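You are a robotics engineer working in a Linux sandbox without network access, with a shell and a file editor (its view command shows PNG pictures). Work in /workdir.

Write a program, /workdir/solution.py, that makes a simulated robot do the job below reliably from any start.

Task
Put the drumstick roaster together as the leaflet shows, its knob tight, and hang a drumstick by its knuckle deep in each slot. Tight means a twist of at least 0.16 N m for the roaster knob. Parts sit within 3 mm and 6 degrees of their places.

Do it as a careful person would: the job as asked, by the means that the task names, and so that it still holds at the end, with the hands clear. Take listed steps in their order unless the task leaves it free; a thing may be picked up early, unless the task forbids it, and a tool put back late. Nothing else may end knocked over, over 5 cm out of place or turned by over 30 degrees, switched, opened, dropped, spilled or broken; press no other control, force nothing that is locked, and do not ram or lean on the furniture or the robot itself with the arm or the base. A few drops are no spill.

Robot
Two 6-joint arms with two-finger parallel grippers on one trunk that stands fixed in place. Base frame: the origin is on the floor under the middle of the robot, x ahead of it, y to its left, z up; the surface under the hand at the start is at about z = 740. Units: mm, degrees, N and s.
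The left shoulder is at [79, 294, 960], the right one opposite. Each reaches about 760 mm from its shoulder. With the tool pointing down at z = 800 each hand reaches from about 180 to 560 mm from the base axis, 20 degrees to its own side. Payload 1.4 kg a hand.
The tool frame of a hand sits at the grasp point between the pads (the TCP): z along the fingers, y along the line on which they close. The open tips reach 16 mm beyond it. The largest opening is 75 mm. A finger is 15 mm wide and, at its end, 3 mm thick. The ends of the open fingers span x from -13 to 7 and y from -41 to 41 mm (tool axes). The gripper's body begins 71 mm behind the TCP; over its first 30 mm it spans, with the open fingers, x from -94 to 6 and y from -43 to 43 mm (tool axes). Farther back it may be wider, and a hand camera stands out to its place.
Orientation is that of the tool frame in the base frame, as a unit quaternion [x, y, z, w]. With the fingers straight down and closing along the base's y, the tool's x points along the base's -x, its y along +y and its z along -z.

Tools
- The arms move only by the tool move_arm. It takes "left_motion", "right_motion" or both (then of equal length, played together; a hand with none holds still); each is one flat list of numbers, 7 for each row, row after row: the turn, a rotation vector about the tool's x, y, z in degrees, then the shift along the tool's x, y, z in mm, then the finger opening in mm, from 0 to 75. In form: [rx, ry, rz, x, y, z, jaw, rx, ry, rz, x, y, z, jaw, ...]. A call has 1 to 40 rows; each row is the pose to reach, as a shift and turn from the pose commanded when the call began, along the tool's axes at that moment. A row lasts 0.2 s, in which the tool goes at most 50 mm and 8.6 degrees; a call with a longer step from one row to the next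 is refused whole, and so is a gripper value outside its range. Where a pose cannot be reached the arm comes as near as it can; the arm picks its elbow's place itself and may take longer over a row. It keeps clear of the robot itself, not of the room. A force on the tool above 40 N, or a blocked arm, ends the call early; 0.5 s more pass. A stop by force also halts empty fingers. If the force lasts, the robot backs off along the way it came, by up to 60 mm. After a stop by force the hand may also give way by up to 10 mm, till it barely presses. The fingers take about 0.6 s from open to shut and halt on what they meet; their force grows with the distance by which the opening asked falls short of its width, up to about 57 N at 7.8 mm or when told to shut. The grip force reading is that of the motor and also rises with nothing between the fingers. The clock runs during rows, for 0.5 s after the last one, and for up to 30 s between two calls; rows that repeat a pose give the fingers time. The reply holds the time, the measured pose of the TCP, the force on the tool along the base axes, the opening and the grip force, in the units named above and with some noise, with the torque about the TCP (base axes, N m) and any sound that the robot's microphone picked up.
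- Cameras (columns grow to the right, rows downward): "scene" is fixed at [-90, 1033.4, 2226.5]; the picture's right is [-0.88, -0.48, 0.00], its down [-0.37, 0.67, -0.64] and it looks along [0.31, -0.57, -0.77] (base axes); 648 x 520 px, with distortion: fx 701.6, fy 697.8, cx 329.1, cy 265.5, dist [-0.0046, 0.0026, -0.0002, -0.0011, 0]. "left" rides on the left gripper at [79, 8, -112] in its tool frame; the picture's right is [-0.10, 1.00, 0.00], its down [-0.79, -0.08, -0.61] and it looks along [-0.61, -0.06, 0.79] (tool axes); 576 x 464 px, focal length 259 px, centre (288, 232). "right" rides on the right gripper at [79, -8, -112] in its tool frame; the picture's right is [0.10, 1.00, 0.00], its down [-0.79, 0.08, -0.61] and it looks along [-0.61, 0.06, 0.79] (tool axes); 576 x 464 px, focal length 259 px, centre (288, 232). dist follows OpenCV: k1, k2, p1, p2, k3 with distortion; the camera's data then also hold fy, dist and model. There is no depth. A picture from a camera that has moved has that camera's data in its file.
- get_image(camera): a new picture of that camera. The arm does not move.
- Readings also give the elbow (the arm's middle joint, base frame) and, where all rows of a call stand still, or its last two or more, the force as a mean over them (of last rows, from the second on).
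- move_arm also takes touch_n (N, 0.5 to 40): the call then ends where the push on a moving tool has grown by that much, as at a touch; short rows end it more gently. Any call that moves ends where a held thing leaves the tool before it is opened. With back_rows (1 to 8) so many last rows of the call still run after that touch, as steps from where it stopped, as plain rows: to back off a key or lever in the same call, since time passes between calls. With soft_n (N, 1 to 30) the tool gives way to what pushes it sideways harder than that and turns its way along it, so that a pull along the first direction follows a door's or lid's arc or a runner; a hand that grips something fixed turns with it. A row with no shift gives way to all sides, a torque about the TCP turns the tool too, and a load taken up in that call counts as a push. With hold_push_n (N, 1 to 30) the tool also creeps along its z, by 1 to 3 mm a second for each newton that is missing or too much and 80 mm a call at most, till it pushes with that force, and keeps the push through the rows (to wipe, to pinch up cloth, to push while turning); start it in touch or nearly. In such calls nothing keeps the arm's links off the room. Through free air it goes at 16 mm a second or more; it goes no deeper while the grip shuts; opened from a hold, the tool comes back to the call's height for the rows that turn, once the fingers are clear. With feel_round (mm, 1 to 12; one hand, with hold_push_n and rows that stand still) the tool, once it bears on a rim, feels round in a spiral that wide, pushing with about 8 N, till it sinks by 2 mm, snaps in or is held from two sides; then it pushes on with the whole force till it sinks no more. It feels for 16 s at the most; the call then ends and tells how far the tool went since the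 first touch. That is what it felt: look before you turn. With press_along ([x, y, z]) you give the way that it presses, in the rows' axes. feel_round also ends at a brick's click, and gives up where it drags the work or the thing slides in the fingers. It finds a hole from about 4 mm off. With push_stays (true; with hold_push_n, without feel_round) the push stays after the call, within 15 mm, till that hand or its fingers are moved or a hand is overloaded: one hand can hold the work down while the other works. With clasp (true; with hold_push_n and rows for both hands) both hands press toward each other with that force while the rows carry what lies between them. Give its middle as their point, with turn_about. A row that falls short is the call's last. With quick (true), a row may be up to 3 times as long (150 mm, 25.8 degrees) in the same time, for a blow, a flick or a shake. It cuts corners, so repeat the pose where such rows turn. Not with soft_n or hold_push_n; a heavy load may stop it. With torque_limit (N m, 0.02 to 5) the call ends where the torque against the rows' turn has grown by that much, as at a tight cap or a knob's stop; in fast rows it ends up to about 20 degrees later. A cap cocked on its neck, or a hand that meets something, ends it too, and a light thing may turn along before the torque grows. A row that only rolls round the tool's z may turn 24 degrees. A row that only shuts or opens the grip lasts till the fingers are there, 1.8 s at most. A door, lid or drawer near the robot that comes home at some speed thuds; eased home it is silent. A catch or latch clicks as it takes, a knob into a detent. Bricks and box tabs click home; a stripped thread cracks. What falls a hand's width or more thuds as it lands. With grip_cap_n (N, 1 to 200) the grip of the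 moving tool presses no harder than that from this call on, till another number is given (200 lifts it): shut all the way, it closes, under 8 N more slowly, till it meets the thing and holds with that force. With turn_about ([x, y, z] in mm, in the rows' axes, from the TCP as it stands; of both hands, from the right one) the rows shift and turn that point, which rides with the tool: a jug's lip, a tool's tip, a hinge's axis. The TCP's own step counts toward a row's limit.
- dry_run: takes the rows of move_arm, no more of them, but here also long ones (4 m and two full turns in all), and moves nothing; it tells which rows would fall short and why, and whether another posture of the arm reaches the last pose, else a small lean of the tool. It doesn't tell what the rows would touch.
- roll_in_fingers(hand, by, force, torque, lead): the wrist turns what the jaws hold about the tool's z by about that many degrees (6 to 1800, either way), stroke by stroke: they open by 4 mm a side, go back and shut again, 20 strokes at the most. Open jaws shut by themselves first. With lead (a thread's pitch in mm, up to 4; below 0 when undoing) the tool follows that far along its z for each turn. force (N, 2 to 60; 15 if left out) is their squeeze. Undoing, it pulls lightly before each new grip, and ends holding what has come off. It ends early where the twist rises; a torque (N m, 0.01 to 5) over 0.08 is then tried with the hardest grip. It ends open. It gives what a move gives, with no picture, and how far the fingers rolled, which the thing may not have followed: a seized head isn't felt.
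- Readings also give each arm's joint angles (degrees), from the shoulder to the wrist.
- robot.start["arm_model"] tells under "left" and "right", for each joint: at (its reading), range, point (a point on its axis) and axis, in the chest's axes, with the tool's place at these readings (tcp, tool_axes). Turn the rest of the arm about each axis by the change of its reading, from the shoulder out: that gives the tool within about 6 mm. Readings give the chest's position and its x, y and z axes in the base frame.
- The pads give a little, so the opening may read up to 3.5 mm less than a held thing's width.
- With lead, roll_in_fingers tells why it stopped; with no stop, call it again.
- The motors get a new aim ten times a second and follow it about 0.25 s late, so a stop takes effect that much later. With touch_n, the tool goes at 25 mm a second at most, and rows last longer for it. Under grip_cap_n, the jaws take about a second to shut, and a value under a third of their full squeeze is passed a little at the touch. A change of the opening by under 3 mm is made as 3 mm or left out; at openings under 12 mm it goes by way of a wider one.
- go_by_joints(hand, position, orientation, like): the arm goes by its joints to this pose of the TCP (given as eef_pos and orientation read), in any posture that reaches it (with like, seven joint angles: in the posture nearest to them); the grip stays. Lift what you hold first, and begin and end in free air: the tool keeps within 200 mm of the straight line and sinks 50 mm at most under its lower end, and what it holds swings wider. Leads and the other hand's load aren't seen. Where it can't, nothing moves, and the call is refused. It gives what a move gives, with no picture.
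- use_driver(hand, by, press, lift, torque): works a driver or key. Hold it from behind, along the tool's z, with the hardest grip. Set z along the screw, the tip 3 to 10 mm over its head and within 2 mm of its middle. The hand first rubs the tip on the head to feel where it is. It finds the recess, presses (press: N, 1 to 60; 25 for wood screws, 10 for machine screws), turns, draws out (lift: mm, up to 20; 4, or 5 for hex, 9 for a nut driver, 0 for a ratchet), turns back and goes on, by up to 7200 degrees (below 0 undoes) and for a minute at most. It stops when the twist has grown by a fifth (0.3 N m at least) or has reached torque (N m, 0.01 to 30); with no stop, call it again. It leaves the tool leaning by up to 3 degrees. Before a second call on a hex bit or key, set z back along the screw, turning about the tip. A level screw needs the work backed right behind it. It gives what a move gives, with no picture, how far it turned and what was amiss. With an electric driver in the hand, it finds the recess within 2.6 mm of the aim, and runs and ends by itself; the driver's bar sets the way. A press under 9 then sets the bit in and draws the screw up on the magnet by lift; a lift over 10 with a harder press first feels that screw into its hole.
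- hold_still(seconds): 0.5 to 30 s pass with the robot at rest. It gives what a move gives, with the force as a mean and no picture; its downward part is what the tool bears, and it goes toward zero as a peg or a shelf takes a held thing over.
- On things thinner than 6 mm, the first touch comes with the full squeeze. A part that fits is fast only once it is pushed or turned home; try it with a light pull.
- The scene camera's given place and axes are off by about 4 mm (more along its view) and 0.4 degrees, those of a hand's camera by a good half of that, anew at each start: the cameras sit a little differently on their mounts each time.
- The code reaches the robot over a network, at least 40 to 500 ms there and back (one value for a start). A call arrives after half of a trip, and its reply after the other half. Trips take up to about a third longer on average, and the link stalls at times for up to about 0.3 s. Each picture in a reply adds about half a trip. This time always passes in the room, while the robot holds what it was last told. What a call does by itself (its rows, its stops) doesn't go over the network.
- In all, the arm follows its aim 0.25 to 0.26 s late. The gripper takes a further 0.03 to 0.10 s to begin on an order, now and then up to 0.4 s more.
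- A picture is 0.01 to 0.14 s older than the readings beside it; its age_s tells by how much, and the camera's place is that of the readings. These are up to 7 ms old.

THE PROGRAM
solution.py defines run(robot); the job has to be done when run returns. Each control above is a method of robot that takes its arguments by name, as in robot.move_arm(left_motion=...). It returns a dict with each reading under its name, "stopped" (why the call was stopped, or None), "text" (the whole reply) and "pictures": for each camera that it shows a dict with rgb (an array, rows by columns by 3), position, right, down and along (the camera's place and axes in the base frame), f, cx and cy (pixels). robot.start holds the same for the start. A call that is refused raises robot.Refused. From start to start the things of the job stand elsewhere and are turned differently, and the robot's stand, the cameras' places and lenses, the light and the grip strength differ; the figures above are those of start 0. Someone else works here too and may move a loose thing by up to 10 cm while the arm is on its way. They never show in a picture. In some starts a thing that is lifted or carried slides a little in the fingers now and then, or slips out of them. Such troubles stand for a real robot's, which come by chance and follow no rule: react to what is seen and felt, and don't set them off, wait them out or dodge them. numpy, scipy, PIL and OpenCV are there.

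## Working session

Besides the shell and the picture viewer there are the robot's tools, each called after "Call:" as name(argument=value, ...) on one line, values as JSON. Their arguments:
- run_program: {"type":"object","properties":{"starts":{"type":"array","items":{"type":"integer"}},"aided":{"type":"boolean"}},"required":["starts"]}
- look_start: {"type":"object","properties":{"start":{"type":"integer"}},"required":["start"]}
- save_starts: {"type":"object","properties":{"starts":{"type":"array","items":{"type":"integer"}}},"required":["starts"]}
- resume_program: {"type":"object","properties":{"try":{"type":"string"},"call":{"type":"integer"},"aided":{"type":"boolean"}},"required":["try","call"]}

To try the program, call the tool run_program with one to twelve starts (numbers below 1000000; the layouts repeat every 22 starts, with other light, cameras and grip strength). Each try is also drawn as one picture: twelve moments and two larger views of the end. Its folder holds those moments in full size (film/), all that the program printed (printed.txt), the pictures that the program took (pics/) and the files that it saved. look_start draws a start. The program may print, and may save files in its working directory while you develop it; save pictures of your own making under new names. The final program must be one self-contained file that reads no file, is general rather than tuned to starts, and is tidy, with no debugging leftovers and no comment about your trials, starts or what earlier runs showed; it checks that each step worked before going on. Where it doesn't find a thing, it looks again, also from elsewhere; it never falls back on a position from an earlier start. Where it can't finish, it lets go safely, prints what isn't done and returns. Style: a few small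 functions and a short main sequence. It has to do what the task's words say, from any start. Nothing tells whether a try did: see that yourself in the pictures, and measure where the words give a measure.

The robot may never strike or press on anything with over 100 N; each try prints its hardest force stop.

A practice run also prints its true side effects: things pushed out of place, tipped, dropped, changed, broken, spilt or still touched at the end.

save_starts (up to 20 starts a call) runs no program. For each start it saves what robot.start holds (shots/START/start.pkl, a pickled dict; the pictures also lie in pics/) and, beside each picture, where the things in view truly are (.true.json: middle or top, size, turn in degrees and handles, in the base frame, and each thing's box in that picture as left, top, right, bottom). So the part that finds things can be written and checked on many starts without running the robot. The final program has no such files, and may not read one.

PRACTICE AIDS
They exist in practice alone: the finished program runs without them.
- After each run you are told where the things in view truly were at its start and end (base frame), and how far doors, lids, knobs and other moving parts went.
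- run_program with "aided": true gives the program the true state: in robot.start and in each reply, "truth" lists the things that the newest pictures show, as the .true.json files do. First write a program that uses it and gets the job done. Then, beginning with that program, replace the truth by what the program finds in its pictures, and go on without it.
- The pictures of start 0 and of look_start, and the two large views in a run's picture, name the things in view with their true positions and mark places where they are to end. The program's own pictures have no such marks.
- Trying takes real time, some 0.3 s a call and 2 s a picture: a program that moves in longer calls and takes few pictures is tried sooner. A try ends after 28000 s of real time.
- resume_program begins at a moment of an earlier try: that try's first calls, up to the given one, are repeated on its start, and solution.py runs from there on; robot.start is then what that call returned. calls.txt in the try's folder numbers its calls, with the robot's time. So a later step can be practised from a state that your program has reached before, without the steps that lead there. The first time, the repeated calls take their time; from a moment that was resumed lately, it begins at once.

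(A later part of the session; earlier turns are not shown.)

```bash
cd /workdir && ls && wc -l src/*.py && cat dev/build.sh && cat dev/tail.py && cat dev/x1.py
```

```text
__pycache__
dev
pics
runs
shots
solution.py
src
start0
viz
   110 src/a_base.py
   171 src/b_shapes.py
    67 src/c_parts.py
    99 src/d_kin.py
   195 src/e_view.py
   122 src/f_fit.py
   138 src/g_arm.py
   117 src/h_cell.py
   287 src/i_find.py
   111 src/j_grip.py
   150 src/k_handle.py
    90 src/l_build.py
   140 src/m_knob.py
   191 src/n_hang.py
    92 src/o_main.py
  2080 total
#!/bin/bash
# build.sh experiment.py : source parts + dev tail + experiment
cd /workdir; cat src/*.py dev/tail.py $1 > solution.py; python -m py_compile solution.py && wc -l solution.py

# ======== dev tail
import pickle as _pk, sys as _sys, time as _time, os as _os, io as _io, traceback as _tb
np.set_printoptions(precision=2,suppress=True,linewidth=190)
_G=globals()
class _P(_pk.Pickler):
    def persistent_id(s,o):
        if isinstance(o,_Rec): return ('robot',)
        if isinstance(o,(Shape,Body)):
            for k,v in _G.items():
                if v is o and k.isupper(): return ('g',k)
        if isinstance(o,type) and _G.get(o.__name__) is o and o.__module__==Arm.__module__: return ('g',o.__name__)
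    def reducer_override(s,o):
        t=type(o)
        if t.__module__==Arm.__module__ and _G.get(t.__name__) is t:
            d=dict(o.__dict__)
            if t is View: d.pop('logs',0); d.pop('field',0)
            if t is Shape: d['templates']={}
            if t is Scan: d['maps']={}
            if t is Outline or t is Prism or t is Turned: pass
            return (object.__new__,(t,),d)
        return NotImplemented
def _dump(o,f):
    with open(f,'wb') as h: _P(h).dump(o)
def _load(f,robot=None):
    class U(_pk.Unpickler):
        def persistent_load(s,i): return robot if i[0]=='robot' else _G[i[1]]
    return U(open(f,'rb')).load()
class _Rec:
    def __init__(s,robot):
        s.r=robot; s.start=robot.start; s.Refused=robot.Refused; s.n=0; s.last=robot.start; s.t=robot.start.get('time',0); s.truth=robot.start.get('truth'); s.f=open('rec.pkl','wb'); _pk.dump(('start',{},dict(robot.start)),s.f)
    def __getattr__(s,name):
        def call(**k):
            r=getattr(s.r,name)(**k); s.n+=1; s.last=r; s.t=r.get('time',s.t); s.truth=r.get('truth') or s.truth
            _pk.dump((name,k,dict(r)),s.f); s.f.flush()
            if 'sound' in r['text'] or 'heard' in r['text']: log('SOUND',[l for l in r['text'].split('\n') if 'sound' in l or 'heard' in l])
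            return r
        return call
_LOG=None; _R=None
def log(*a):
    global _LOG
    if _LOG is None: _LOG=open('log.txt','w')
    print(f'[{_R.n} {_R.t:.0f}s {_time.process_time():.0f}c]' if _R else '',*[round(float(x),2) if isinstance(x,(float,np.floating)) else x for x in a],file=_LOG,flush=True)
def checkpoint(cell,tag):
    _dump((cell,tag,_R.n),f'cp_{_R.n}.pkl'); log('CHECKPOINT',tag,'call',_R.n)
def _begin(robot,cp=None):
    global _R
    _R=_Rec(robot)
    if cp:
        cell,tag,_R.n=_load(cp,_R)
        for a in cell.arms:
            if 'load' not in a.__dict__: a.load=0; a.droop=DROOP
        return cell
    return Cell(_R)
def draw(view,bodies,around=None,size=None,out=420,scenery=(),fitted=True,plain=False):
    keep=view.pose
    if fitted and hasattr(view,'fitted'): view.pose=view.fitted
    b=bodies[0]; c=view.project(b.middle if around is None else np.array(around,float)); r=size or b.shape.reach*1.1
    r=r*view.focal/max(20,((b.middle if around is None else around)-view.eye)@view.pose[:3,2]); k=out/(2*r)
    M=np.array([[-k,0,out/2+k*c[0]],[0,-k,out/2+k*c[1]]])
    im=cv2.warpAffine(view.rgb[:,:,::-1].copy(),M,(out,out),flags=cv2.INTER_CUBIC); im=(255*(im/255.)**0.6).astype(np.uint8)
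    for b in ([] if plain else bodies):
        t=Trace(view,b,[*scenery,*bodies],3)
        for p,s in zip(t.pixels,t.support()):
            q=M@np.r_[p,1]; cv2.circle(im,(int(q[0]*16),int(q[1]*16)),16,(0,255,255) if s>0.35 else (255,0,255),-1,cv2.LINE_AA,4)
    view.pose=keep
    return im
def snap(tag,views,bodies,cell,around=None,size=None,but=()):
    if _R is None: return
    _os.makedirs('snap',exist_ok=True); name=f'snap/{_R.n:04d}_{tag}'
    cv2.imwrite(name+'.jpg',np.hstack([draw(v,bodies,around,size or max(50,bodies[0].shape.reach*1.2),360,cell.scenery(*bodies,*but)) for v in views]))
    _dump((views,bodies,cell.scenery(*bodies,*but)),name+'.pkl')
def tell(*bodies):
    if _R is None or not _R.truth: return
    out=[]
    for b in bodies:
        c=[t for t in _R.truth if t['name'].endswith(b.shape.name) or (b.shape is TRAY and t['name']=='sheet pan')]
        if c:
            t=min(c,key=lambda t:norm(b.middle-t['centre'])); out.append(f"{b.shape.name[-5:]} {t['centre']} err {b.middle-t['centre']} tilt {t['tilt']}/{tilt(b.pose):.1f} yaw {t['yaw']:.0f}/{heading(b.pose[:,0]):.0f}")
    log('      true:',' | '.join(out))
_Cell=Cell
def run(robot, _run=run):
    global _R
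    _R=_Rec(robot); _run(_R); log('END')
```

```bash
cd /workdir && cat src/k_handle.py src/l_build.py
```

```text
# ---------------------------------------------------------------- looking closely, picking up, putting down

GENTLE = 8    # the grip's force on meat
SLIPS = [(slid, 0) for slid in range(6, 50, 7)] + [(slid, sign * swung) for swung in range(12, 91, 13) for sign in (1, -1) for slid in (0, 8)]


def viewpoint(cell, arm, point, across=(0, 0, 0), others=(), least=190, count=2000):
    """A pose of the tool from which the camera sees the point from nearby, and across the direction given."""
    axes = aim(DICE.uniform(0, 80, count), heading(point - arm.chain.base) + DICE.uniform(-80, 80, count), DICE.uniform(-25, 25, count))
    rays = unit(np.c_[DICE.uniform(-0.3, 0.3, count), DICE.uniform(-0.55, -0.15, count), np.ones(count)])
    seen = apply(arm.chain.mount, rays * DICE.uniform(least, least + 240, (count, 1)))
    tools = np.vstack([[arm.tool], pose(point - (axes @ seen[..., None])[..., 0], axes)])
    angles, cameras = arm.chain.solve(tools), tools @ arm.chain.mount
    rays, sight = unit(apply(inverse(cameras), point[None])[:, 0]), cameras[:, :3, 3] - point
    costs = norm(sight, axis=1) / 150 + 3 / np.maximum(joint_room(angles), 0.01) + abs(unit(sight)[:, 2] - 0.45)
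    costs += 2 * abs(unit(sight[:, :2]) @ unit(np.array(across[:2]))) + 10 * (rays @ unit(np.array([0, -0.35, 1])) < 0.93)
    costs[0] += 10 * (norm(sight[0]) < 0.8 * least) - 0.6
    for first in range(0, (costs < 10).sum(), 100):
        some = np.argsort(costs)[:(costs < 10).sum()][first:first + 100]
        for index in some[np.minimum(cell.apart(arm, angles[some], others), cell.clearance(arm, angles[some])) > 25]:
            if in_sight(point[None] + 25 * unit(sight[index]), point + sight[index], cell.things + [cell.other(arm).hand])[0]:
                return tools[index]
    return None


def watch(cell, arm, point, *args, **options):
    """Bring the arm's camera to where it sees the point; the other arm makes way if it is free to."""
    tool, other = viewpoint(cell, arm, point, *args, **options), cell.other(arm)
    if tool is None and not other.held:
        cell.go(other, parked(other))
        tool = viewpoint(cell, arm, point, *args, **options)
    if tool is None:
        raise Trouble(f"the {arm.side} camera can't get a view")
    if norm(difference(arm.tool, tool)) > 1:
        cell.go(arm, tool)


@contextlib.contextmanager
def way_back(arm):
    """If the steps within fail, the arm goes back to where it began them."""
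    start = arm.tool
    try:
        yield
    except Trouble:
        with contextlib.suppress(Trouble):
            arm.slide(start)
        raise


def slips(arm):
    """Poses that the held thing has if it has slid down between the fingers, or swung about them."""
    if not arm.held:
        return []
    closing, pad = arm.tool[:3, 1], apply(arm.tool, PAD * UP)
    return [pose(pad + slid * (closing * closing[2] - UP), turn(swung * closing)) @ pose(-pad) @ arm.held.pose
            for slid, swung in SLIPS if not swung or arm.held.shape in (POST, DRUMSTICK)]


def feel_hold(cell, arm):
    """Find out from the hand's camera how the held thing sits in the fingers."""
    view = arm.look()
    view.spread = VIEW_SPREAD / 20
    locate(cell, arm.held, [view], (2, 2.5, 2, 5 if arm.held.shape is POST else 2), others=slips(arm))
    arm.hold = inverse(arm.tool) @ arm.held.pose


def take_hold(cell, arm, body, tool, force, width):
    """Look at the body from afar and from near by, and grip it where it has this width."""
    grip, loose = inverse(body.pose) @ tool, 0.5 if tilt(body.pose) < 3 and body.shape is not DRUMSTICK else 2
    spread = 3, 1.5, loose, 2 if GRIPS[body.shape][0] < 24 and tilt(body.pose) < 45 else 0.1
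    arm.grip(OPEN)
    watch(cell, arm, apply(tool, PAD * UP))
    views = [arm.look()]
    locate(cell, body, views, spread, least=0.3)
    cell.go(arm, body.pose @ grip @ pose(-BACK * UP))
    views.append(arm.look())
    views[0].spread, views[1].spread = 2 * VIEW_SPREAD, VIEW_SPREAD / 20
    locate(cell, body, views, spread)
    arm.grip(min(ajar(body.shape), width + 22))
    with way_back(arm):
        arm.settle(body.pose @ grip @ pose(-30 * UP), within=(2, 3))
        close_on(arm, body, body.pose @ grip, force, width)


def close_on(arm, body, tool, force, width):
    """Move in the last bit and shut the fingers on the body, which has this width there."""
    arm.settle(tool, size=2.4, within=(2, 2), tries=2)
    opening = arm.opening
    arm.grip(0, force)
    log('gripped', arm.width, _R.last[arm.side + '_gripper_force'], difference(tool, arm.tool))
    if not width - 4.5 < arm.width < width + (8 if body.shape is POST else 2.5):
        arm.grip(opening)
        raise Trouble(f"the fingers didn't close well on the {body.shape.name}")
    closing, pad, axis = tool[:3, 1], apply(tool, PAD * UP), body.pose[:3, 2]
    if body.shape is POST:    # it has rolled onto its faces, or else is caught across its corners
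        body.pose = body.pose @ pose(axes=spin(wrap(heading(closing @ body.pose[:3, :3]) - 45 * (arm.width > 18), 90)))
    squared = turn(unit(np.cross(closing, axis)) * np.arcsin(axis @ closing) / RAD)
    centred = pad + closing * (difference(tool, arm.tool)[:3] @ closing)
    arm.held, arm.hold = body, inverse(arm.tool) @ pose(centred, squared) @ pose(-pad) @ body.pose


def fetch(cell, body, there, rise=40):
    """Pick the body up with a grip that will do for its goal; gives the arm that holds it."""
    arm, tool, stopover = plan(cell, body, there)
    take_hold(cell, arm, body, tool, GENTLE if body.shape is DRUMSTICK else 200, GRIPS[body.shape][1])
    arm.load = body.shape.mass
    arm.slide(moved(arm.tool, rise * UP), pace=8)
    if body.shape is not DRUMSTICK:
        feel_hold(cell, arm)
    if stopover is not None:
        put_down(cell, arm, stopover)
        raise Trouble(f"the {body.shape.name} had to be put down, to be gripped anew")
    return arm


def release(arm):
    """Let the held thing's weight off the arm, open the hand and draw it back."""
    here, arm.load, arm.droop = arm.angles, 0, DROOP
    arm.shiver([here] * 4, np.array([2, 2, 1.5, 0]))
    arm.held = None
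    arm.grip(min(arm.width + 17, OPEN))
    arm.slide(arm.tool @ pose(-BACK * UP))


def put_down(cell, arm, poses, drops=(0,)):
    """Put the held thing down in the handiest of these poses."""
    if arm.held.shape is POST and arm.width > 18:
        poses = moved(poses, 3 * UP) @ pose(axes=spin(45))
    goal = best_way(cell, arm, poses, 55, drops)
    cell.go(arm, moved(goal, 45 * UP) @ inverse(arm.hold))
    with contextlib.suppress(Trouble):
        feel_hold(cell, arm)
    with contextlib.suppress(Trouble):
        arm.slide(goal @ inverse(arm.hold), pace=5, touch_n=15)
    log('put down', difference(goal, arm.held.pose))
    release(arm)


def let_go(cell, arm):
    """Free the hand; what it still holds is put down on a free spot."""
    arm.note(arm.robot.hold_still(seconds=1))
    log('let go', arm.side, arm.width, arm.opening, arm.held and arm.held.shape.name)
    if arm.held and arm.width < 5:
        cell.things, arm.held = cell.scenery(arm.held), None
    if arm.held and arm.held is not cell.other(arm).held:
        put_down(cell, arm, stopovers(cell, arm.held), DROPS)
    elif arm.opening == 0:
        release(arm)


# ---------------------------------------------------------------- putting the roaster together

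# For each part: the part that it goes in or on, and its height in that one's frame when it
# is over it, when it enters, and when it is home.
SEATS = {POST: (PAN, 36, 35, 7.5), CUP: (POST, 181, 164, 32), LID: (POST, 181, 164, 58),
         TUBE: (POST, 181, 164, 79.2), WHEEL: (POST, 181, 164, 149.3), KNOB: (WHEEL, 31.7, 31.7, 25.3)}


def look_with_both(cell, arm, bodies, spreads):
    """Fit these bodies to a picture from each hand; the other arm's camera is the fixed one."""
    views, other = [arm.look(), cell.other(arm).look()], cell.other(arm)
    scenery, priors = cell.scenery(*bodies) + [arm.hand, other.hand], [(b.pose, s) for b, s in zip(bodies, spreads)]
    views[0].spread, views[1].spread = 3 * VIEW_SPREAD, VIEW_SPREAD / 10
    for body, spread in zip(bodies, spreads):
        search(body, views, scenery + bodies, spread)
    refine(bodies, views, scenery, priors)
    log('both', [(b.shape.name[-5:], round(float(b.support), 2)) for b in bodies], *[difference(p[0], b.pose) for p, b in zip(priors, bodies)], 'view', difference(views[0].pose, views[0].fitted)[:3])
    snap('both', views, bodies, cell, None, 80); tell(*bodies)
    if arm.held:
        arm.hold = inverse(arm.tool) @ arm.held.pose


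def base_spread(base):
    return np.diag([1.5, 1.5, 1, 0.2, 0.2, 1] if base.shape is PAN else [1.5, 1.5, 1, 0.5, 0.5, 2])


def work_down(arm, start, end, radius):
    """Lower the tool with a shiver, circling ever wider, so that what it holds finds its way."""
    count = int(norm(difference(start, end)[:3]) / 1.2) + 1
    shares = np.linspace(0, 1, count)
    tools = moved(between(start, end, shares), level(40 * np.arange(count)) * radius * shares[:, None])
    arm.shiver(arm.solve(np.vstack([tools, [end] * 3])), np.r_[np.full(count, 2.2), 1.7, 1.2, 0])


def seated(part, base):
    where = inverse(base.pose) @ part.pose
    return norm(where[:2, 3]) < 6 and abs(where[2, 3] - SEATS[part.shape][3]) < 4 and tilt(where) < 5


def fit_part(cell, shape):
    """Bring a part to its seat."""
    below, over, enters, home = SEATS[shape]
    part, base = cell.the(shape), cell.the(below)
    goal, rise, drops = base.pose @ pose(home * UP), over + 20 - home, DROPS if shape in (CUP, LID, TUBE) else (0,)
    now = apply(inverse(base.pose), part.place)
    arm = fetch(cell, part, best_grips(cell, part, goal, rise, drops)[0], over + 20 - now[2] if norm(now[:2]) < 8 else 40)
    seat = inverse(base.pose) @ best_way(cell, arm, goal, rise, drops)

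    def tool_at(height):
        return base.pose @ pose(height * UP, seat[:3, :3]) @ inverse(arm.hold)

    mouth, hover, low = apply(base.pose, enters * UP), tool_at(over + 20), tool_at(seat[2, 3])
    cell.go(arm, moved(hover, unit((arm.chain.base - mouth) * (1, 1, 0)) * (shape.radius + 15)))
    stops = arm.solve(np.array([hover, low, low @ pose(-BACK * UP)]))
    watch(cell, cell.other(arm), mouth, arm.chain.camera(hover)[:3, 3] - mouth, stops)
    feel_hold(cell, arm)
    look_with_both(cell, arm, [part, base], [own_spread(part, 1.5, 1.5, 1, 1), base_spread(base)])
    check(base)
    arm.settle(tool_at(over + 14), within=(2, 3))
    with way_back(arm):
        thread_on(cell, arm, base, tool_at)
        arm.slide(tool_at(seat[2, 3] - 2), pace=8)
        log('down', seat[2, 3] - home, difference(tool_at(seat[2, 3]), arm.tool))
    release(arm)
    part.pose = base.pose @ pose(home * UP, seat[:3, :3])
    look_with_both(cell, arm, [part, base], [own_spread(part, 1, 4, 1.5, 2), base_spread(base)])
    log('SEAT', difference(base.pose @ pose(home * UP, seat[:3, :3]), part.pose))
    check(part)
    if not seated(part, base):
        raise Trouble(f"the {shape.name} isn't home")
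    cell.built.append(part)
    checkpoint(cell, 'done ' + shape.name)


def thread_on(cell, arm, base, tool_at):
    """Line the held part up with the one below, and lower it till it has entered."""
    part, (_, over, enters, home) = arm.held, SEATS[arm.held.shape]
    inside = max(enters - 14, home - 3)
    for attempt in range(5):
        look_with_both(cell, arm, [part, base], [own_spread(part, 1, 1, 1, 1), base_spread(base) / 2])
        check(part)
        arm.settle(tool_at(enters + 8))
        work_down(arm, tool_at(enters + 8), tool_at(inside), 2 + attempt)
        log('entered', difference(tool_at(inside), arm.tool))
        if difference(tool_at(inside), arm.tool)[2] < 6.5:
            return
        arm.settle(tool_at(over + 14), within=(2, 3))
    raise Trouble(f"the {part.shape.name} won't go on")
```

```bash
cd /workdir && cat src/m_knob.py src/n_hang.py src/o_main.py
```

```text
# ---------------------------------------------------------------- drawing the pan near, tightening the knob

HANDY = 370    # the distance from a shoulder at which the arm gets all round the wheel


def rim_grips(pan):
    """Poses of the tool for pinching the pan's rim, clear of its handles, and the heading of each."""
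    around = np.array([a for a in range(0, 360, 5) if abs(wrap(a, 180)) > 24])
    around, pitch, roll = np.array(list(itertools.product(around + heading(pan.pose[:, 0]), (20, 28), (90, -90)))).T
    axes = aim(pitch, around + 180, roll)
    return pose(pan.place + 101.3 * level(around) + 16.5 * UP - PAD * axes[..., 2], axes), around


def plan_draw(cell, arm, pan):
    """A grip on the rim and a straight pull that bring the pan nearer to the arm, or None."""
    def miss(places):
        return np.maximum(norm((places - arm.chain.base)[..., :2], axis=-1) - HANDY, 0)

    shifts = np.arange(0, 240, 10)[:, None] * level(np.arange(0, 360, 5))[:, None]
    rim = apply(pan.pose, PAN.skin[norm(PAN.skin[:, :2], axis=1) > 101][::3])
    gaps = gaps_to(cell.scenery(*cell.built), rim + shifts[:, :, None], 0, table=False)
    inside = -cell.scan.top.distance((pan.place + shifts)[..., :2].reshape(-1, 2)).reshape(gaps.shape)
    free = (gaps >= min(15, gaps[0, 0] - 2)) & (inside > 110)
    shifts = shifts[np.logical_and.accumulate(free, axis=1)]
    gains = miss(pan.place) - miss(pan.place + shifts) - 0.1 * norm(shifts, axis=1)
    tools, around = rim_grips(pan)
    for shift in shifts[np.argsort(-gains)][:min((gains > 20).sum(), 100)]:
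        askew = abs(wrap(around - heading(shift)))
        ends = np.stack([tools, moved(tools, shift)])[:, askew < 20]
        angles = arm.chain.solve(np.concatenate([ends, ends @ pose(-BACK * UP)]))
        joints = joint_room(angles - arm.chain.errors[:6]).min(0)
        if len(joints) and joints.max() > 4:
            best = (np.minimum(joints, 12) - askew[askew < 20] / 2 - 99 * (joints <= 4)).argmax()
            if cell.room(arm, angles[:, best], ajar(PAN), cell.built).min() > 0:
                return ends[0, best], shift
    return None


def carry_along(parts, change):
    for part in parts:
        part.pose = change @ part.pose


def sight_roaster(cell, arm):
    """Find the roaster again, near where it is thought to be."""
    for camera in (arm, cell.other(arm)):
        watch(cell, camera, cell.the(WHEEL).place, least=280)
    views = [arm.look(), cell.other(arm).look()]
    for body, parts, spread in ((cell.the(PAN), cell.built, (6, 1.5, 0.3, 5)), (cell.the(WHEEL), cell.built[1:], (2, 1.5, 1, 4))):
        before = body.pose
        locate(cell, body, views, spread)
        carry_along([part for part in parts if part is not body], body.pose @ inverse(before))


def draw_pan(cell, arm):
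    """Pull the roaster over the table by its rim till the arm gets all round it."""
    pan = cell.the(PAN)
    for _ in range(3):
        way = plan_draw(cell, arm, pan)
        if way is None:
            break
        tool, shift = way
        log('DRAW', shift, 'D', norm((pan.place - arm.chain.base)[:2]), norm((pan.place + shift - arm.chain.base)[:2]))
        take_hold(cell, arm, pan, tool, 200, GRIPS[PAN][1])
        arm.held, start = None, arm.tool
        try:
            arm.slide(moved(start, shift), pace=10)
        finally:
            carry_along(cell.built, pose(difference(start, arm.tool)[:3] * (1, 1, 0)))
        log('drawn', difference(moved(start, shift), arm.tool), arm.force, arm.width)
        arm.settle(arm.tool, tries=1)
        release(arm)
        sight_roaster(cell, arm)
    checkpoint(cell, 'drawn')


def stroke_poses(cell, arm, wheel):
    """Poses of the tool, ten degrees apart, along the longest clockwise stroke that the arm can make about the knob."""
    middle = apply(wheel.pose, 34 * UP)
    axes = aim(np.arange(0, 50, 5)[:, None], heading(middle - arm.chain.base) + np.arange(90, -91, -10))
    tools = pose(middle - PAD * axes[..., 2], axes)
    low, high = joint_room(arm.chain.solve(np.stack([tools, tools @ pose(-40 * UP)])) - arm.chain.errors[:6])
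    good = (low > 10) & (high.max(1, keepdims=True) > 10)
    best = (good.sum(1) - 0.7 * np.arange(len(good))).argmax()
    if good[best].sum() < 5:
        raise Trouble("the knob is out of reach")
    return tools[best, good[best]]


def stroke(arm, tools, force, torque, pace):
    """Grip the knob and turn it through these poses; tells whether the twist grew by `torque` on the way."""
    arm.settle(tools[0], size=2.4, within=(1.5, 2), tries=2)
    arm.grip(0, force)
    if abs(arm.width - GRIPS[KNOB][1]) > 3.5:
        raise Trouble("the fingers didn't close well on the knob")
    try:
        arm.slide(*tools[1:], pace=pace, torque_limit=torque)
        stopped = False
    except Trouble as stop:
        if "torque" not in str(stop):
            raise
        stopped = True
    reached = np.argmin([norm(difference(tool, arm.tool)[3:]) for tool in tools])
    log('stroke', force, arm.width, _R.last[arm.side + '_gripper_force'], arm.torque, 'at', reached, stopped)
    arm.grip(50)
    arm.slide(*tools[reached::-1], pace=30)
    return stopped


def knob_is_down(cell, arm):
    knob, wheel = cell.the(KNOB), cell.the(WHEEL)
    knob.pose = wheel.pose @ pose(21.5 * UP)
    look_with_both(cell, arm, [knob, wheel], [own_spread(knob, 1, 3, 1, 1), base_spread(wheel)])
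    log('knob height', apply(inverse(wheel.pose), knob.place))
    check(knob)
    return apply(inverse(wheel.pose), knob.place)[2] < 21.5


def tighten(cell, arm):
    """Screw the knob down till the twist rises, and then turn it tight with a firm grip."""
    wheel = cell.the(WHEEL)
    tools = stroke_poses(cell, arm, wheel)
    above = tools @ pose(-40 * UP)
    above = above[joint_room(arm.chain.solve(above) - arm.chain.errors[:6]).argmax()]
    arm.grip(50)
    cell.go(arm, above)
    watch(cell, cell.other(arm), cell.the(KNOB).middle, (0, 0, 0), arm.solve(tools[::3]))
    knob_is_down(cell, arm)
    tools = stroke_poses(cell, arm, wheel)
    arm.slide(above @ pose(40 * UP), *tools[len(tools) // 2::-1], pace=20)
    for _ in range(300 // (len(tools) - 1)):
        if stroke(arm, tools, 18, 0.14, 30) and knob_is_down(cell, arm) and stroke(arm, tools[:5], 25, 0.3, 8):
            cell.tight = True
            break
    arm.slide(*tools[:len(tools) // 2], above, pace=20)
    if not cell.tight:
        raise Trouble("the knob doesn't get tight")
    checkpoint(cell, 'tight')


# ---------------------------------------------------------------- hanging the drumsticks

KNUCKLE, KNUCKLE_WIDTH = 111, 23.5   # where the knuckle is on a drumstick
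NECK = 102.8                         # where a hanging drumstick meets the wheel's top
DEEP, OUTSIDE = 66.5, 104            # how far from the post it is at the end of a slot, and before its mouth
FIRM = 25                            # the grip's force on a knuckle
RAISED = 5.5                         # how much higher than it will hang it is slid in


def knuckle_grip(lean):
    """The tool's pose in the frame of a drumstick that it holds by the knuckle."""
    return pose(KNUCKLE * UP, aim(lean, 0)) @ pose((2, 0, -PAD))


def in_slot(wheel, slot, radius=DEEP, raised=0, turned=0):
    return wheel.pose @ pose(np.multiply.outer(radius, level(360 / SLOTS * slot)) + np.multiply.outer(4 - NECK + raised, UP), spin(turned))


def hanging_costs(cell, arm, slot, grips):
    """What speaks against sliding a drumstick into the slot, by each of these grips and each way round."""
    wheel, turns = cell.the(WHEEL), np.arange(0, 360, 10)
    outer, inner = (in_slot(wheel, slot, radius, RAISED, turns) @ grips[:, None] for radius in (OUTSIDE + 15, DEEP))
    stops = arm.chain.solve(np.stack([outer, inner, inner @ pose(-BACK * UP), moved(outer, 15 * UP)]))
    joints, costs = joint_room(stops - arm.chain.errors[:6]).min(0), np.full(outer.shape[:2], np.inf)
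    good = joints > 6
    if good.any():
        gaps = cell.room(arm, stops[:3, good].reshape(-1, 6), 40, [wheel, *cell.all(DRUMSTICK)]).reshape(3, -1).min(0)
        lean = 1 + inner[good][:, 2, 2] + 0.5 * (stops[1, good, 5] / 60) ** 2
        costs[good] = np.where(gaps > 5, 12 / joints[good] + 8 / np.maximum(gaps, 5) + lean, np.inf)
    return costs, turns


def gap_between(arm, angles, other, other_angles):
    (centres, radii), (balls, widths) = arm.balls(angles, 56), other.balls(other_angles, 56)
    return (norm(centres[:, :, None] - balls[:, None], axis=-1) - radii[:, None] - widths).min()


def meeting(cell, giver, taker, grip, count=1500):
    """Poses of both tools in which one hand can take the drumstick from the other by this grip."""
    for freedom in (40, 70, 90, 90, 90):
        places = DICE.uniform((300, -200, TABLE + 120), (520, 200, TABLE + 240 + freedom), (count, 3))
        pitches, yaws, rolls = DICE.uniform(-freedom, freedom, (3, count))
        taking = pose(places, aim(15 + freedom / 2 + 0.6 * pitches, heading((places - taker.chain.base).T) + yaws, rolls))[:, None]
        sticks = taking @ inverse(grip) @ pose(axes=spin(np.arange(0, 360, 15)))
        giving, taking = np.broadcast_arrays(sticks @ inverse(giver.hold), taking)
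        giving, taking, sticks = (poses.reshape(-1, 4, 4) for poses in (giving, taking, sticks))
        stops = [arm.chain.solve(np.stack([tools, tools @ pose(-BACK * UP)], 1)) for arm, tools in ((giver, giving), (taker, taking))]
        joints = np.minimum(joint_room(stops[0]), joint_room(stops[1])).min(1)
        costs = 15 / np.maximum(joints - 6, 0.01) + (sticks[:, 2, 3] - TABLE) / 100 + 2 * (1 - sticks[:, 2, 2])
        costs += np.maximum(cell.scan.top.distance(sticks[:, :2, 3]) + 130, 0) / 40
        for k in np.argsort(costs)[:min((costs < 2 + freedom / 10).sum(), 400)]:
            if (min(cell.room(arm, angles[k], OPEN, [giver.held]).min() for arm, angles in zip((giver, taker), stops)) > 25
                    and gap_between(giver, stops[0][k, :1], taker, stops[1][k]) > 42 - 0.3 * freedom
                    and gaps_to(cell.scenery(giver.held), apply(sticks[k], DRUMSTICK.skin), 0) > 30):
                log('meeting', freedom, costs[k], joints[k], taking[k, :3, 3], stops[0][k, 0].round(), stops[1][k, 0].round(), 'tilt', tilt(sticks[k]))
                return giving[k], taking[k]
    raise Trouble("the hands find no place to meet")


def hand_over(cell, giver, taker, grip):
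    """Pass a drumstick that is held by its meat to the other hand, which takes it by the knuckle."""
    stick = giver.held
    taker.grip(OPEN)
    for _ in range(3):
        giving, taking = meeting(cell, giver, taker, grip)
        turned = inverse(giving @ giver.hold) @ taking
        cell.go(giver, giving)
        cell.go(taker, taking @ pose(-BACK * UP))
        views = [taker.look()]
        locate(cell, stick, views, (3, 3, 3, 0.1), [giver.hand], others=slips(giver))
        giver.hold = inverse(giver.tool) @ stick.pose
        if norm(difference(taking, stick.pose @ turned)) < 22:
            break
    taker.grip(55)
    with way_back(taker):
        taker.settle(stick.pose @ turned @ pose(-12 * UP), within=(2, 3))
        views.append(taker.look())
        views[1].spread = VIEW_SPREAD / 20
        locate(cell, stick, views, (2.5, 2.5, 2.5, 0.1), [giver.hand])
        giver.hold = inverse(giver.tool) @ stick.pose
        close_on(taker, stick, stick.pose @ turned, FIRM, KNUCKLE_WIDTH)
    taker.load = DRUMSTICK.mass
    release(giver)


def sight_slot(cell, arm, stick):
    """Find the wheel, as this arm sees it, and with both cameras a drumstick at it."""
    wheel, other = cell.the(WHEEL), cell.other(arm)
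    own, beside, hands, before = arm.look(), other.look(), [arm.hand, other.hand], wheel.pose
    own.spread = beside.spread = VIEW_SPREAD / 5
    locate(cell, wheel, [own], (2, 1.5, 0.5, 3), hands)
    carry_along([b for b in [*cell.built, *hanging(cell).values()] if b not in (wheel, arm.held)], wheel.pose @ inverse(before))
    twin = fit(Body(WHEEL, wheel.pose), [beside], cell.scenery(wheel) + hands, (3, 3, 0.5, 0.5))
    log('twin', twin.support, difference(wheel.pose, twin.pose))
    beside.pose = wheel.pose @ inverse(twin.pose) @ beside.pose
    locate(cell, stick, [own, beside] if twin.support > 0.4 else [own], (2, 2, 2, 0.1), hands, 0.33, slips(arm))
    if arm.held:
        arm.hold = inverse(arm.tool) @ stick.pose


def slide_in(cell, arm, slot):
    """Slide the drumstick that the arm holds by its knuckle to the end of the slot, and leave it there."""
    stick, wheel, other = arm.held, cell.the(WHEEL), cell.other(arm)
    costs, turns = hanging_costs(cell, arm, slot, inverse(arm.hold)[None])
    if costs.min() == np.inf:
        raise Trouble("the drumstick can't be brought to its slot as it is held")

    def tool_at(radius, raised):
        return in_slot(wheel, slot, radius, raised, turns[costs.argmin()]) @ inverse(arm.hold)

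    cell.go(arm, tool_at(OUTSIDE + 15, RAISED + 10), pace=20)
    neck = apply(in_slot(wheel, slot, OUTSIDE - 15), NECK * UP)
    stops = arm.solve(np.array([tool_at(DEEP, 0), tool_at(DEEP, 0) @ pose(-BACK * UP)]))
    watch(cell, other, neck, arm.chain.camera(arm.tool)[:3, 3] - neck, stops)
    radii = np.r_[np.arange(OUTSIDE - 4, DEEP - 4, -1.5), [DEEP - 4] * 3]
    for _ in range(4):
        sight_slot(cell, arm, stick)
        arm.settle(tool_at(radii[0], RAISED))
        log('mouth', difference(tool_at(OUTSIDE - 4, RAISED), arm.tool), 'hold', apply(arm.hold, KNUCKLE * UP))
        with way_back(arm):
            arm.shiver(arm.solve(tool_at(radii, RAISED)), np.r_[np.full(len(radii) - 3, 2), 1.6, 1.2, 0])
            log('slid', apply(inverse(in_slot(wheel, slot) @ pose(axes=spin(45 * slot))) @ stick.pose, NECK * UP) - NECK * UP)
            sight_slot(cell, arm, stick)
        if depth(wheel, stick) < DEEP + 3:
            break
        arm.slide(tool_at(OUTSIDE + 4, RAISED))
    else:
        raise Trouble("a drumstick won't go into its slot")
    arm.settle(tool_at(DEEP - 3, 0.5), size=2.4, tries=1)
    release(arm)
    stick.pose = in_slot(wheel, slot)
    sight_slot(cell, arm, stick)
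    log('HUNG', slot, depth(wheel, stick), difference(in_slot(wheel, slot), stick.pose))


def neck_place(wheel, stick):
    return apply(inverse(wheel.pose) @ stick.pose, NECK * UP)


def depth(wheel, stick):
    """How far the drumstick's neck is from the post."""
    return norm(neck_place(wheel, stick)[:2])


def hanging(cell, within=WHEEL.radius):
    """The drumsticks that hang on the wheel within this distance of the post, by slot."""
    return {round(heading(neck_place(wheel, stick)) * SLOTS / 360) % SLOTS: stick
            for wheel in cell.all(WHEEL) if wheel in cell.built for stick in cell.all(DRUMSTICK)
            if depth(wheel, stick) < within and abs(neck_place(wheel, stick)[2]) < 20 and tilt(stick.pose) < 30}


def best_slot(cell, arm, slots):
    """The farthest of the slots that the arm can serve: its cost, the slot, the grip and the way round."""
    wheel, grips_there = cell.the(WHEEL), knuckle_grip(np.arange(15, 50, 7.5))
    for slot in sorted(slots, key=lambda slot: -norm(in_slot(wheel, slot)[:3, 3] - arm.chain.base)):
        costs, turns = hanging_costs(cell, arm, slot, grips_there)
        if costs.min() < np.inf:
            return costs.min(), slot, grips_there[costs.min(1).argmin()], turns[costs.min(0).argmin()]
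    return np.inf, None, None, None


def hang_one(cell):
    """One hand picks a drumstick up by its meat; the other takes it by the knuckle and hangs it in a free slot."""
    hung = hanging(cell)
    loose = [stick for stick in cell.all(DRUMSTICK) if stick not in hung.values()]
    if not loose:
        raise Trouble("no more drumsticks are to be seen")
    options = {arm: best_slot(cell, cell.other(arm), set(range(SLOTS)) - set(hung)) for arm in cell.arms}
    there = np.array([[2 * options[arm][0]] for arm in cell.arms])
    giver = fetch(cell, min(loose, key=lambda stick: (best_grips(cell, stick, stick.pose)[0] + there).min()), there)
    _, slot, grip, _ = options[giver]
    log('HANG slot', slot, 'lean', np.degrees(np.arccos(-grip[2, 2])))
    hand_over(cell, giver, cell.other(giver), grip)
    slide_in(cell, cell.other(giver), slot)
    checkpoint(cell, 'hung')


def hang_deeper(cell, slot):
    """Take a drumstick that hangs near the mouth of its slot out, and slide it in again."""
    stick, wheel = hanging(cell)[slot], cell.the(WHEEL)
    arm = min(cell.arms, key=lambda arm: best_slot(cell, arm, [slot])[0])
    _, _, grip, turned = best_slot(cell, arm, [slot])
    if grip is None:
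        raise Trouble("a drumstick that hangs too far out is beyond reach")
    stick.pose = in_slot(wheel, slot, depth(wheel, stick), 0, turned)
    take_hold(cell, arm, stick, stick.pose @ grip, FIRM, KNUCKLE_WIDTH)
    arm.load = DRUMSTICK.mass
    arm.slide(*in_slot(wheel, slot, np.array([depth(wheel, stick), OUTSIDE + 15]), RAISED, turned) @ inverse(arm.hold), pace=4)
    slide_in(cell, arm, slot)


# ---------------------------------------------------------------- the job

def find_roaster(cell):
    """Find the pan in the scan, near where it was or farther off, and with it all that is on it."""
    pan, scan = cell.the(PAN), cell.scan
    cell.built = cell.built or [pan]
    parts, found = cell.built + list(hanging(cell).values()), scan.refit(Body(PAN, pan.pose), cell.scenery(pan))
    if found.support < 0.5:
        found = best_of([found] + scan.find(PAN, RESTS[PAN][0], scan.around(pan.place, 250), cell.scenery(*parts), 3))
    check(found, 0.33)
    carry_along(parts, found.pose @ inverse(pan.pose))
    for core in [part for part in cell.built if part.shape in (POST, WHEEL)][-1:]:
        before = core.pose
        locate(cell, core, best_views(scan.views, core), (2, 1.5, 1, 4), least=0.3)
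        carry_along([part for part in parts[1:] if part is not core], core.pose @ inverse(before))


def find_on_post(cell):
    """See whether the next part is on the post rather than elsewhere, and whether it is home."""
    for shape, (below, over, _, home) in list(SEATS.items())[len(cell.built) - 1:][:1]:
        base, scenery = cell.the(below), cell.scenery(*cell.all(shape))
        guesses = [Body(shape, base.pose @ pose(height * UP)) for height in np.arange(home, over + 10, 10)]
        best = best_of([cell.scan.refit(guess, scenery) for guess in guesses])
        log('on post', shape.name, best.support, best.place - base.place, [b.support for b in cell.all(shape)])
        if best.support > max([part.support for part in cell.all(shape)], default=0.55):
            cell.things = scenery + [best]
        cell.built += [part for part in cell.all(shape) if seated(part, base)]


def find_in_slots(cell):
    """Look for drumsticks in the slots that are thought to be free."""
    for slot in set(range(SLOTS)) - set(hanging(cell)) if cell.tight else ():
        guesses = [Body(DRUMSTICK, in_slot(cell.the(WHEEL), slot, radius)) for radius in (DEEP, DEEP + 13)]
        best = best_of([cell.scan.refit(guess, cell.things) for guess in guesses])
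        log('in slot', slot, best.support)
        cell.things += [best] * bool(best.support > 0.42)


def look_again(cell):
    """Survey the table anew, and find each thing where it was, where it belongs, or anywhere else."""
    cell.scan = Scan(survey(cell))
    take_stock(cell, cell.scan, [[PAN]])
    find_roaster(cell)
    hung = hanging(cell).values()
    lost = [body for body in cell.scenery(*cell.built, *cell.all(REST))
            if cell.scan.refit(body, cell.things).support < (0.33 if body in hung else 0.56 if body.shape.small else 0.5)]
    log('AGAIN', *[f"{b.shape.name[-4:]}{'H' * (b in hung)} {b.support:.2f}" for b in cell.scenery(*cell.built[1:])])
    cell.things = cell.scenery(*lost)
    find_in_slots(cell)
    take_stock(cell, cell.scan, GROUPS, [body for body in lost if body not in hung])
    find_on_post(cell)
    cell.things += [body for body in lost if body.shape in (TRAY, HOLDER, LEAFLET) and not cell.all(body.shape)]
    log('NOW', *[f"{b.shape.name[-4:]} {b.support:.2f}" for b in cell.scenery(*cell.built[1:])], len(cell.built), *[f"{k}:{depth(cell.the(WHEEL), s):.1f}" for k, s in hanging(cell).items()])


def to_do(cell):
    """The steps that are still to be done, in their order, each with its name."""
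    hung, deep = hanging(cell), hanging(cell, DEEP + 5)
    steps = [(f"fit the {shape.name}", functools.partial(fit_part, cell, shape)) for shape in list(SEATS)[max(len(cell.built) - 1, 0):]]
    steps += [("tighten the knob", lambda: (draw_pan(cell, cell.right), tighten(cell, cell.right)))] * (not cell.tight)
    steps += [("hang a drumstick deeper", functools.partial(hang_deeper, cell, slot)) for slot in hung if slot not in deep]
    return steps + [("hang a drumstick", functools.partial(hang_one, cell))] * (SLOTS - len(hung))


def work(cell):
    """Look at how things stand, do what is left to do, and look at the outcome."""
    for arm in cell.arms:
        let_go(cell, arm)
    (look_again if cell.scan else get_bearings)(cell)
    checkpoint(cell, 'start of work')
    while to_do(cell):
        to_do(cell)[0][1]()
        if not to_do(cell):
            look_again(cell)


def run(robot):
    cell, failures = Cell(robot), []
    while failures.count(len(to_do(cell))) < 6 and len(failures) < 25:
        try:
            work(cell)
            print("The roaster is put together, and a drumstick hangs in each slot.")
            return
        except Exception as trouble:
            log('TROUBLE', trouble, [(f.name, f.lineno) for f in _tb.extract_tb(trouble.__traceback__)][2:]); checkpoint(cell, 'trouble')
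            print("Starting over:", trouble)
            failures.append(len(to_do(cell)))
    for arm in cell.arms:
            let_go(cell, arm)
            cell.go(arm, parked(arm))
    print("Not done:", ", ".join(name for name, _ in to_do(cell)) or "the last check")
```

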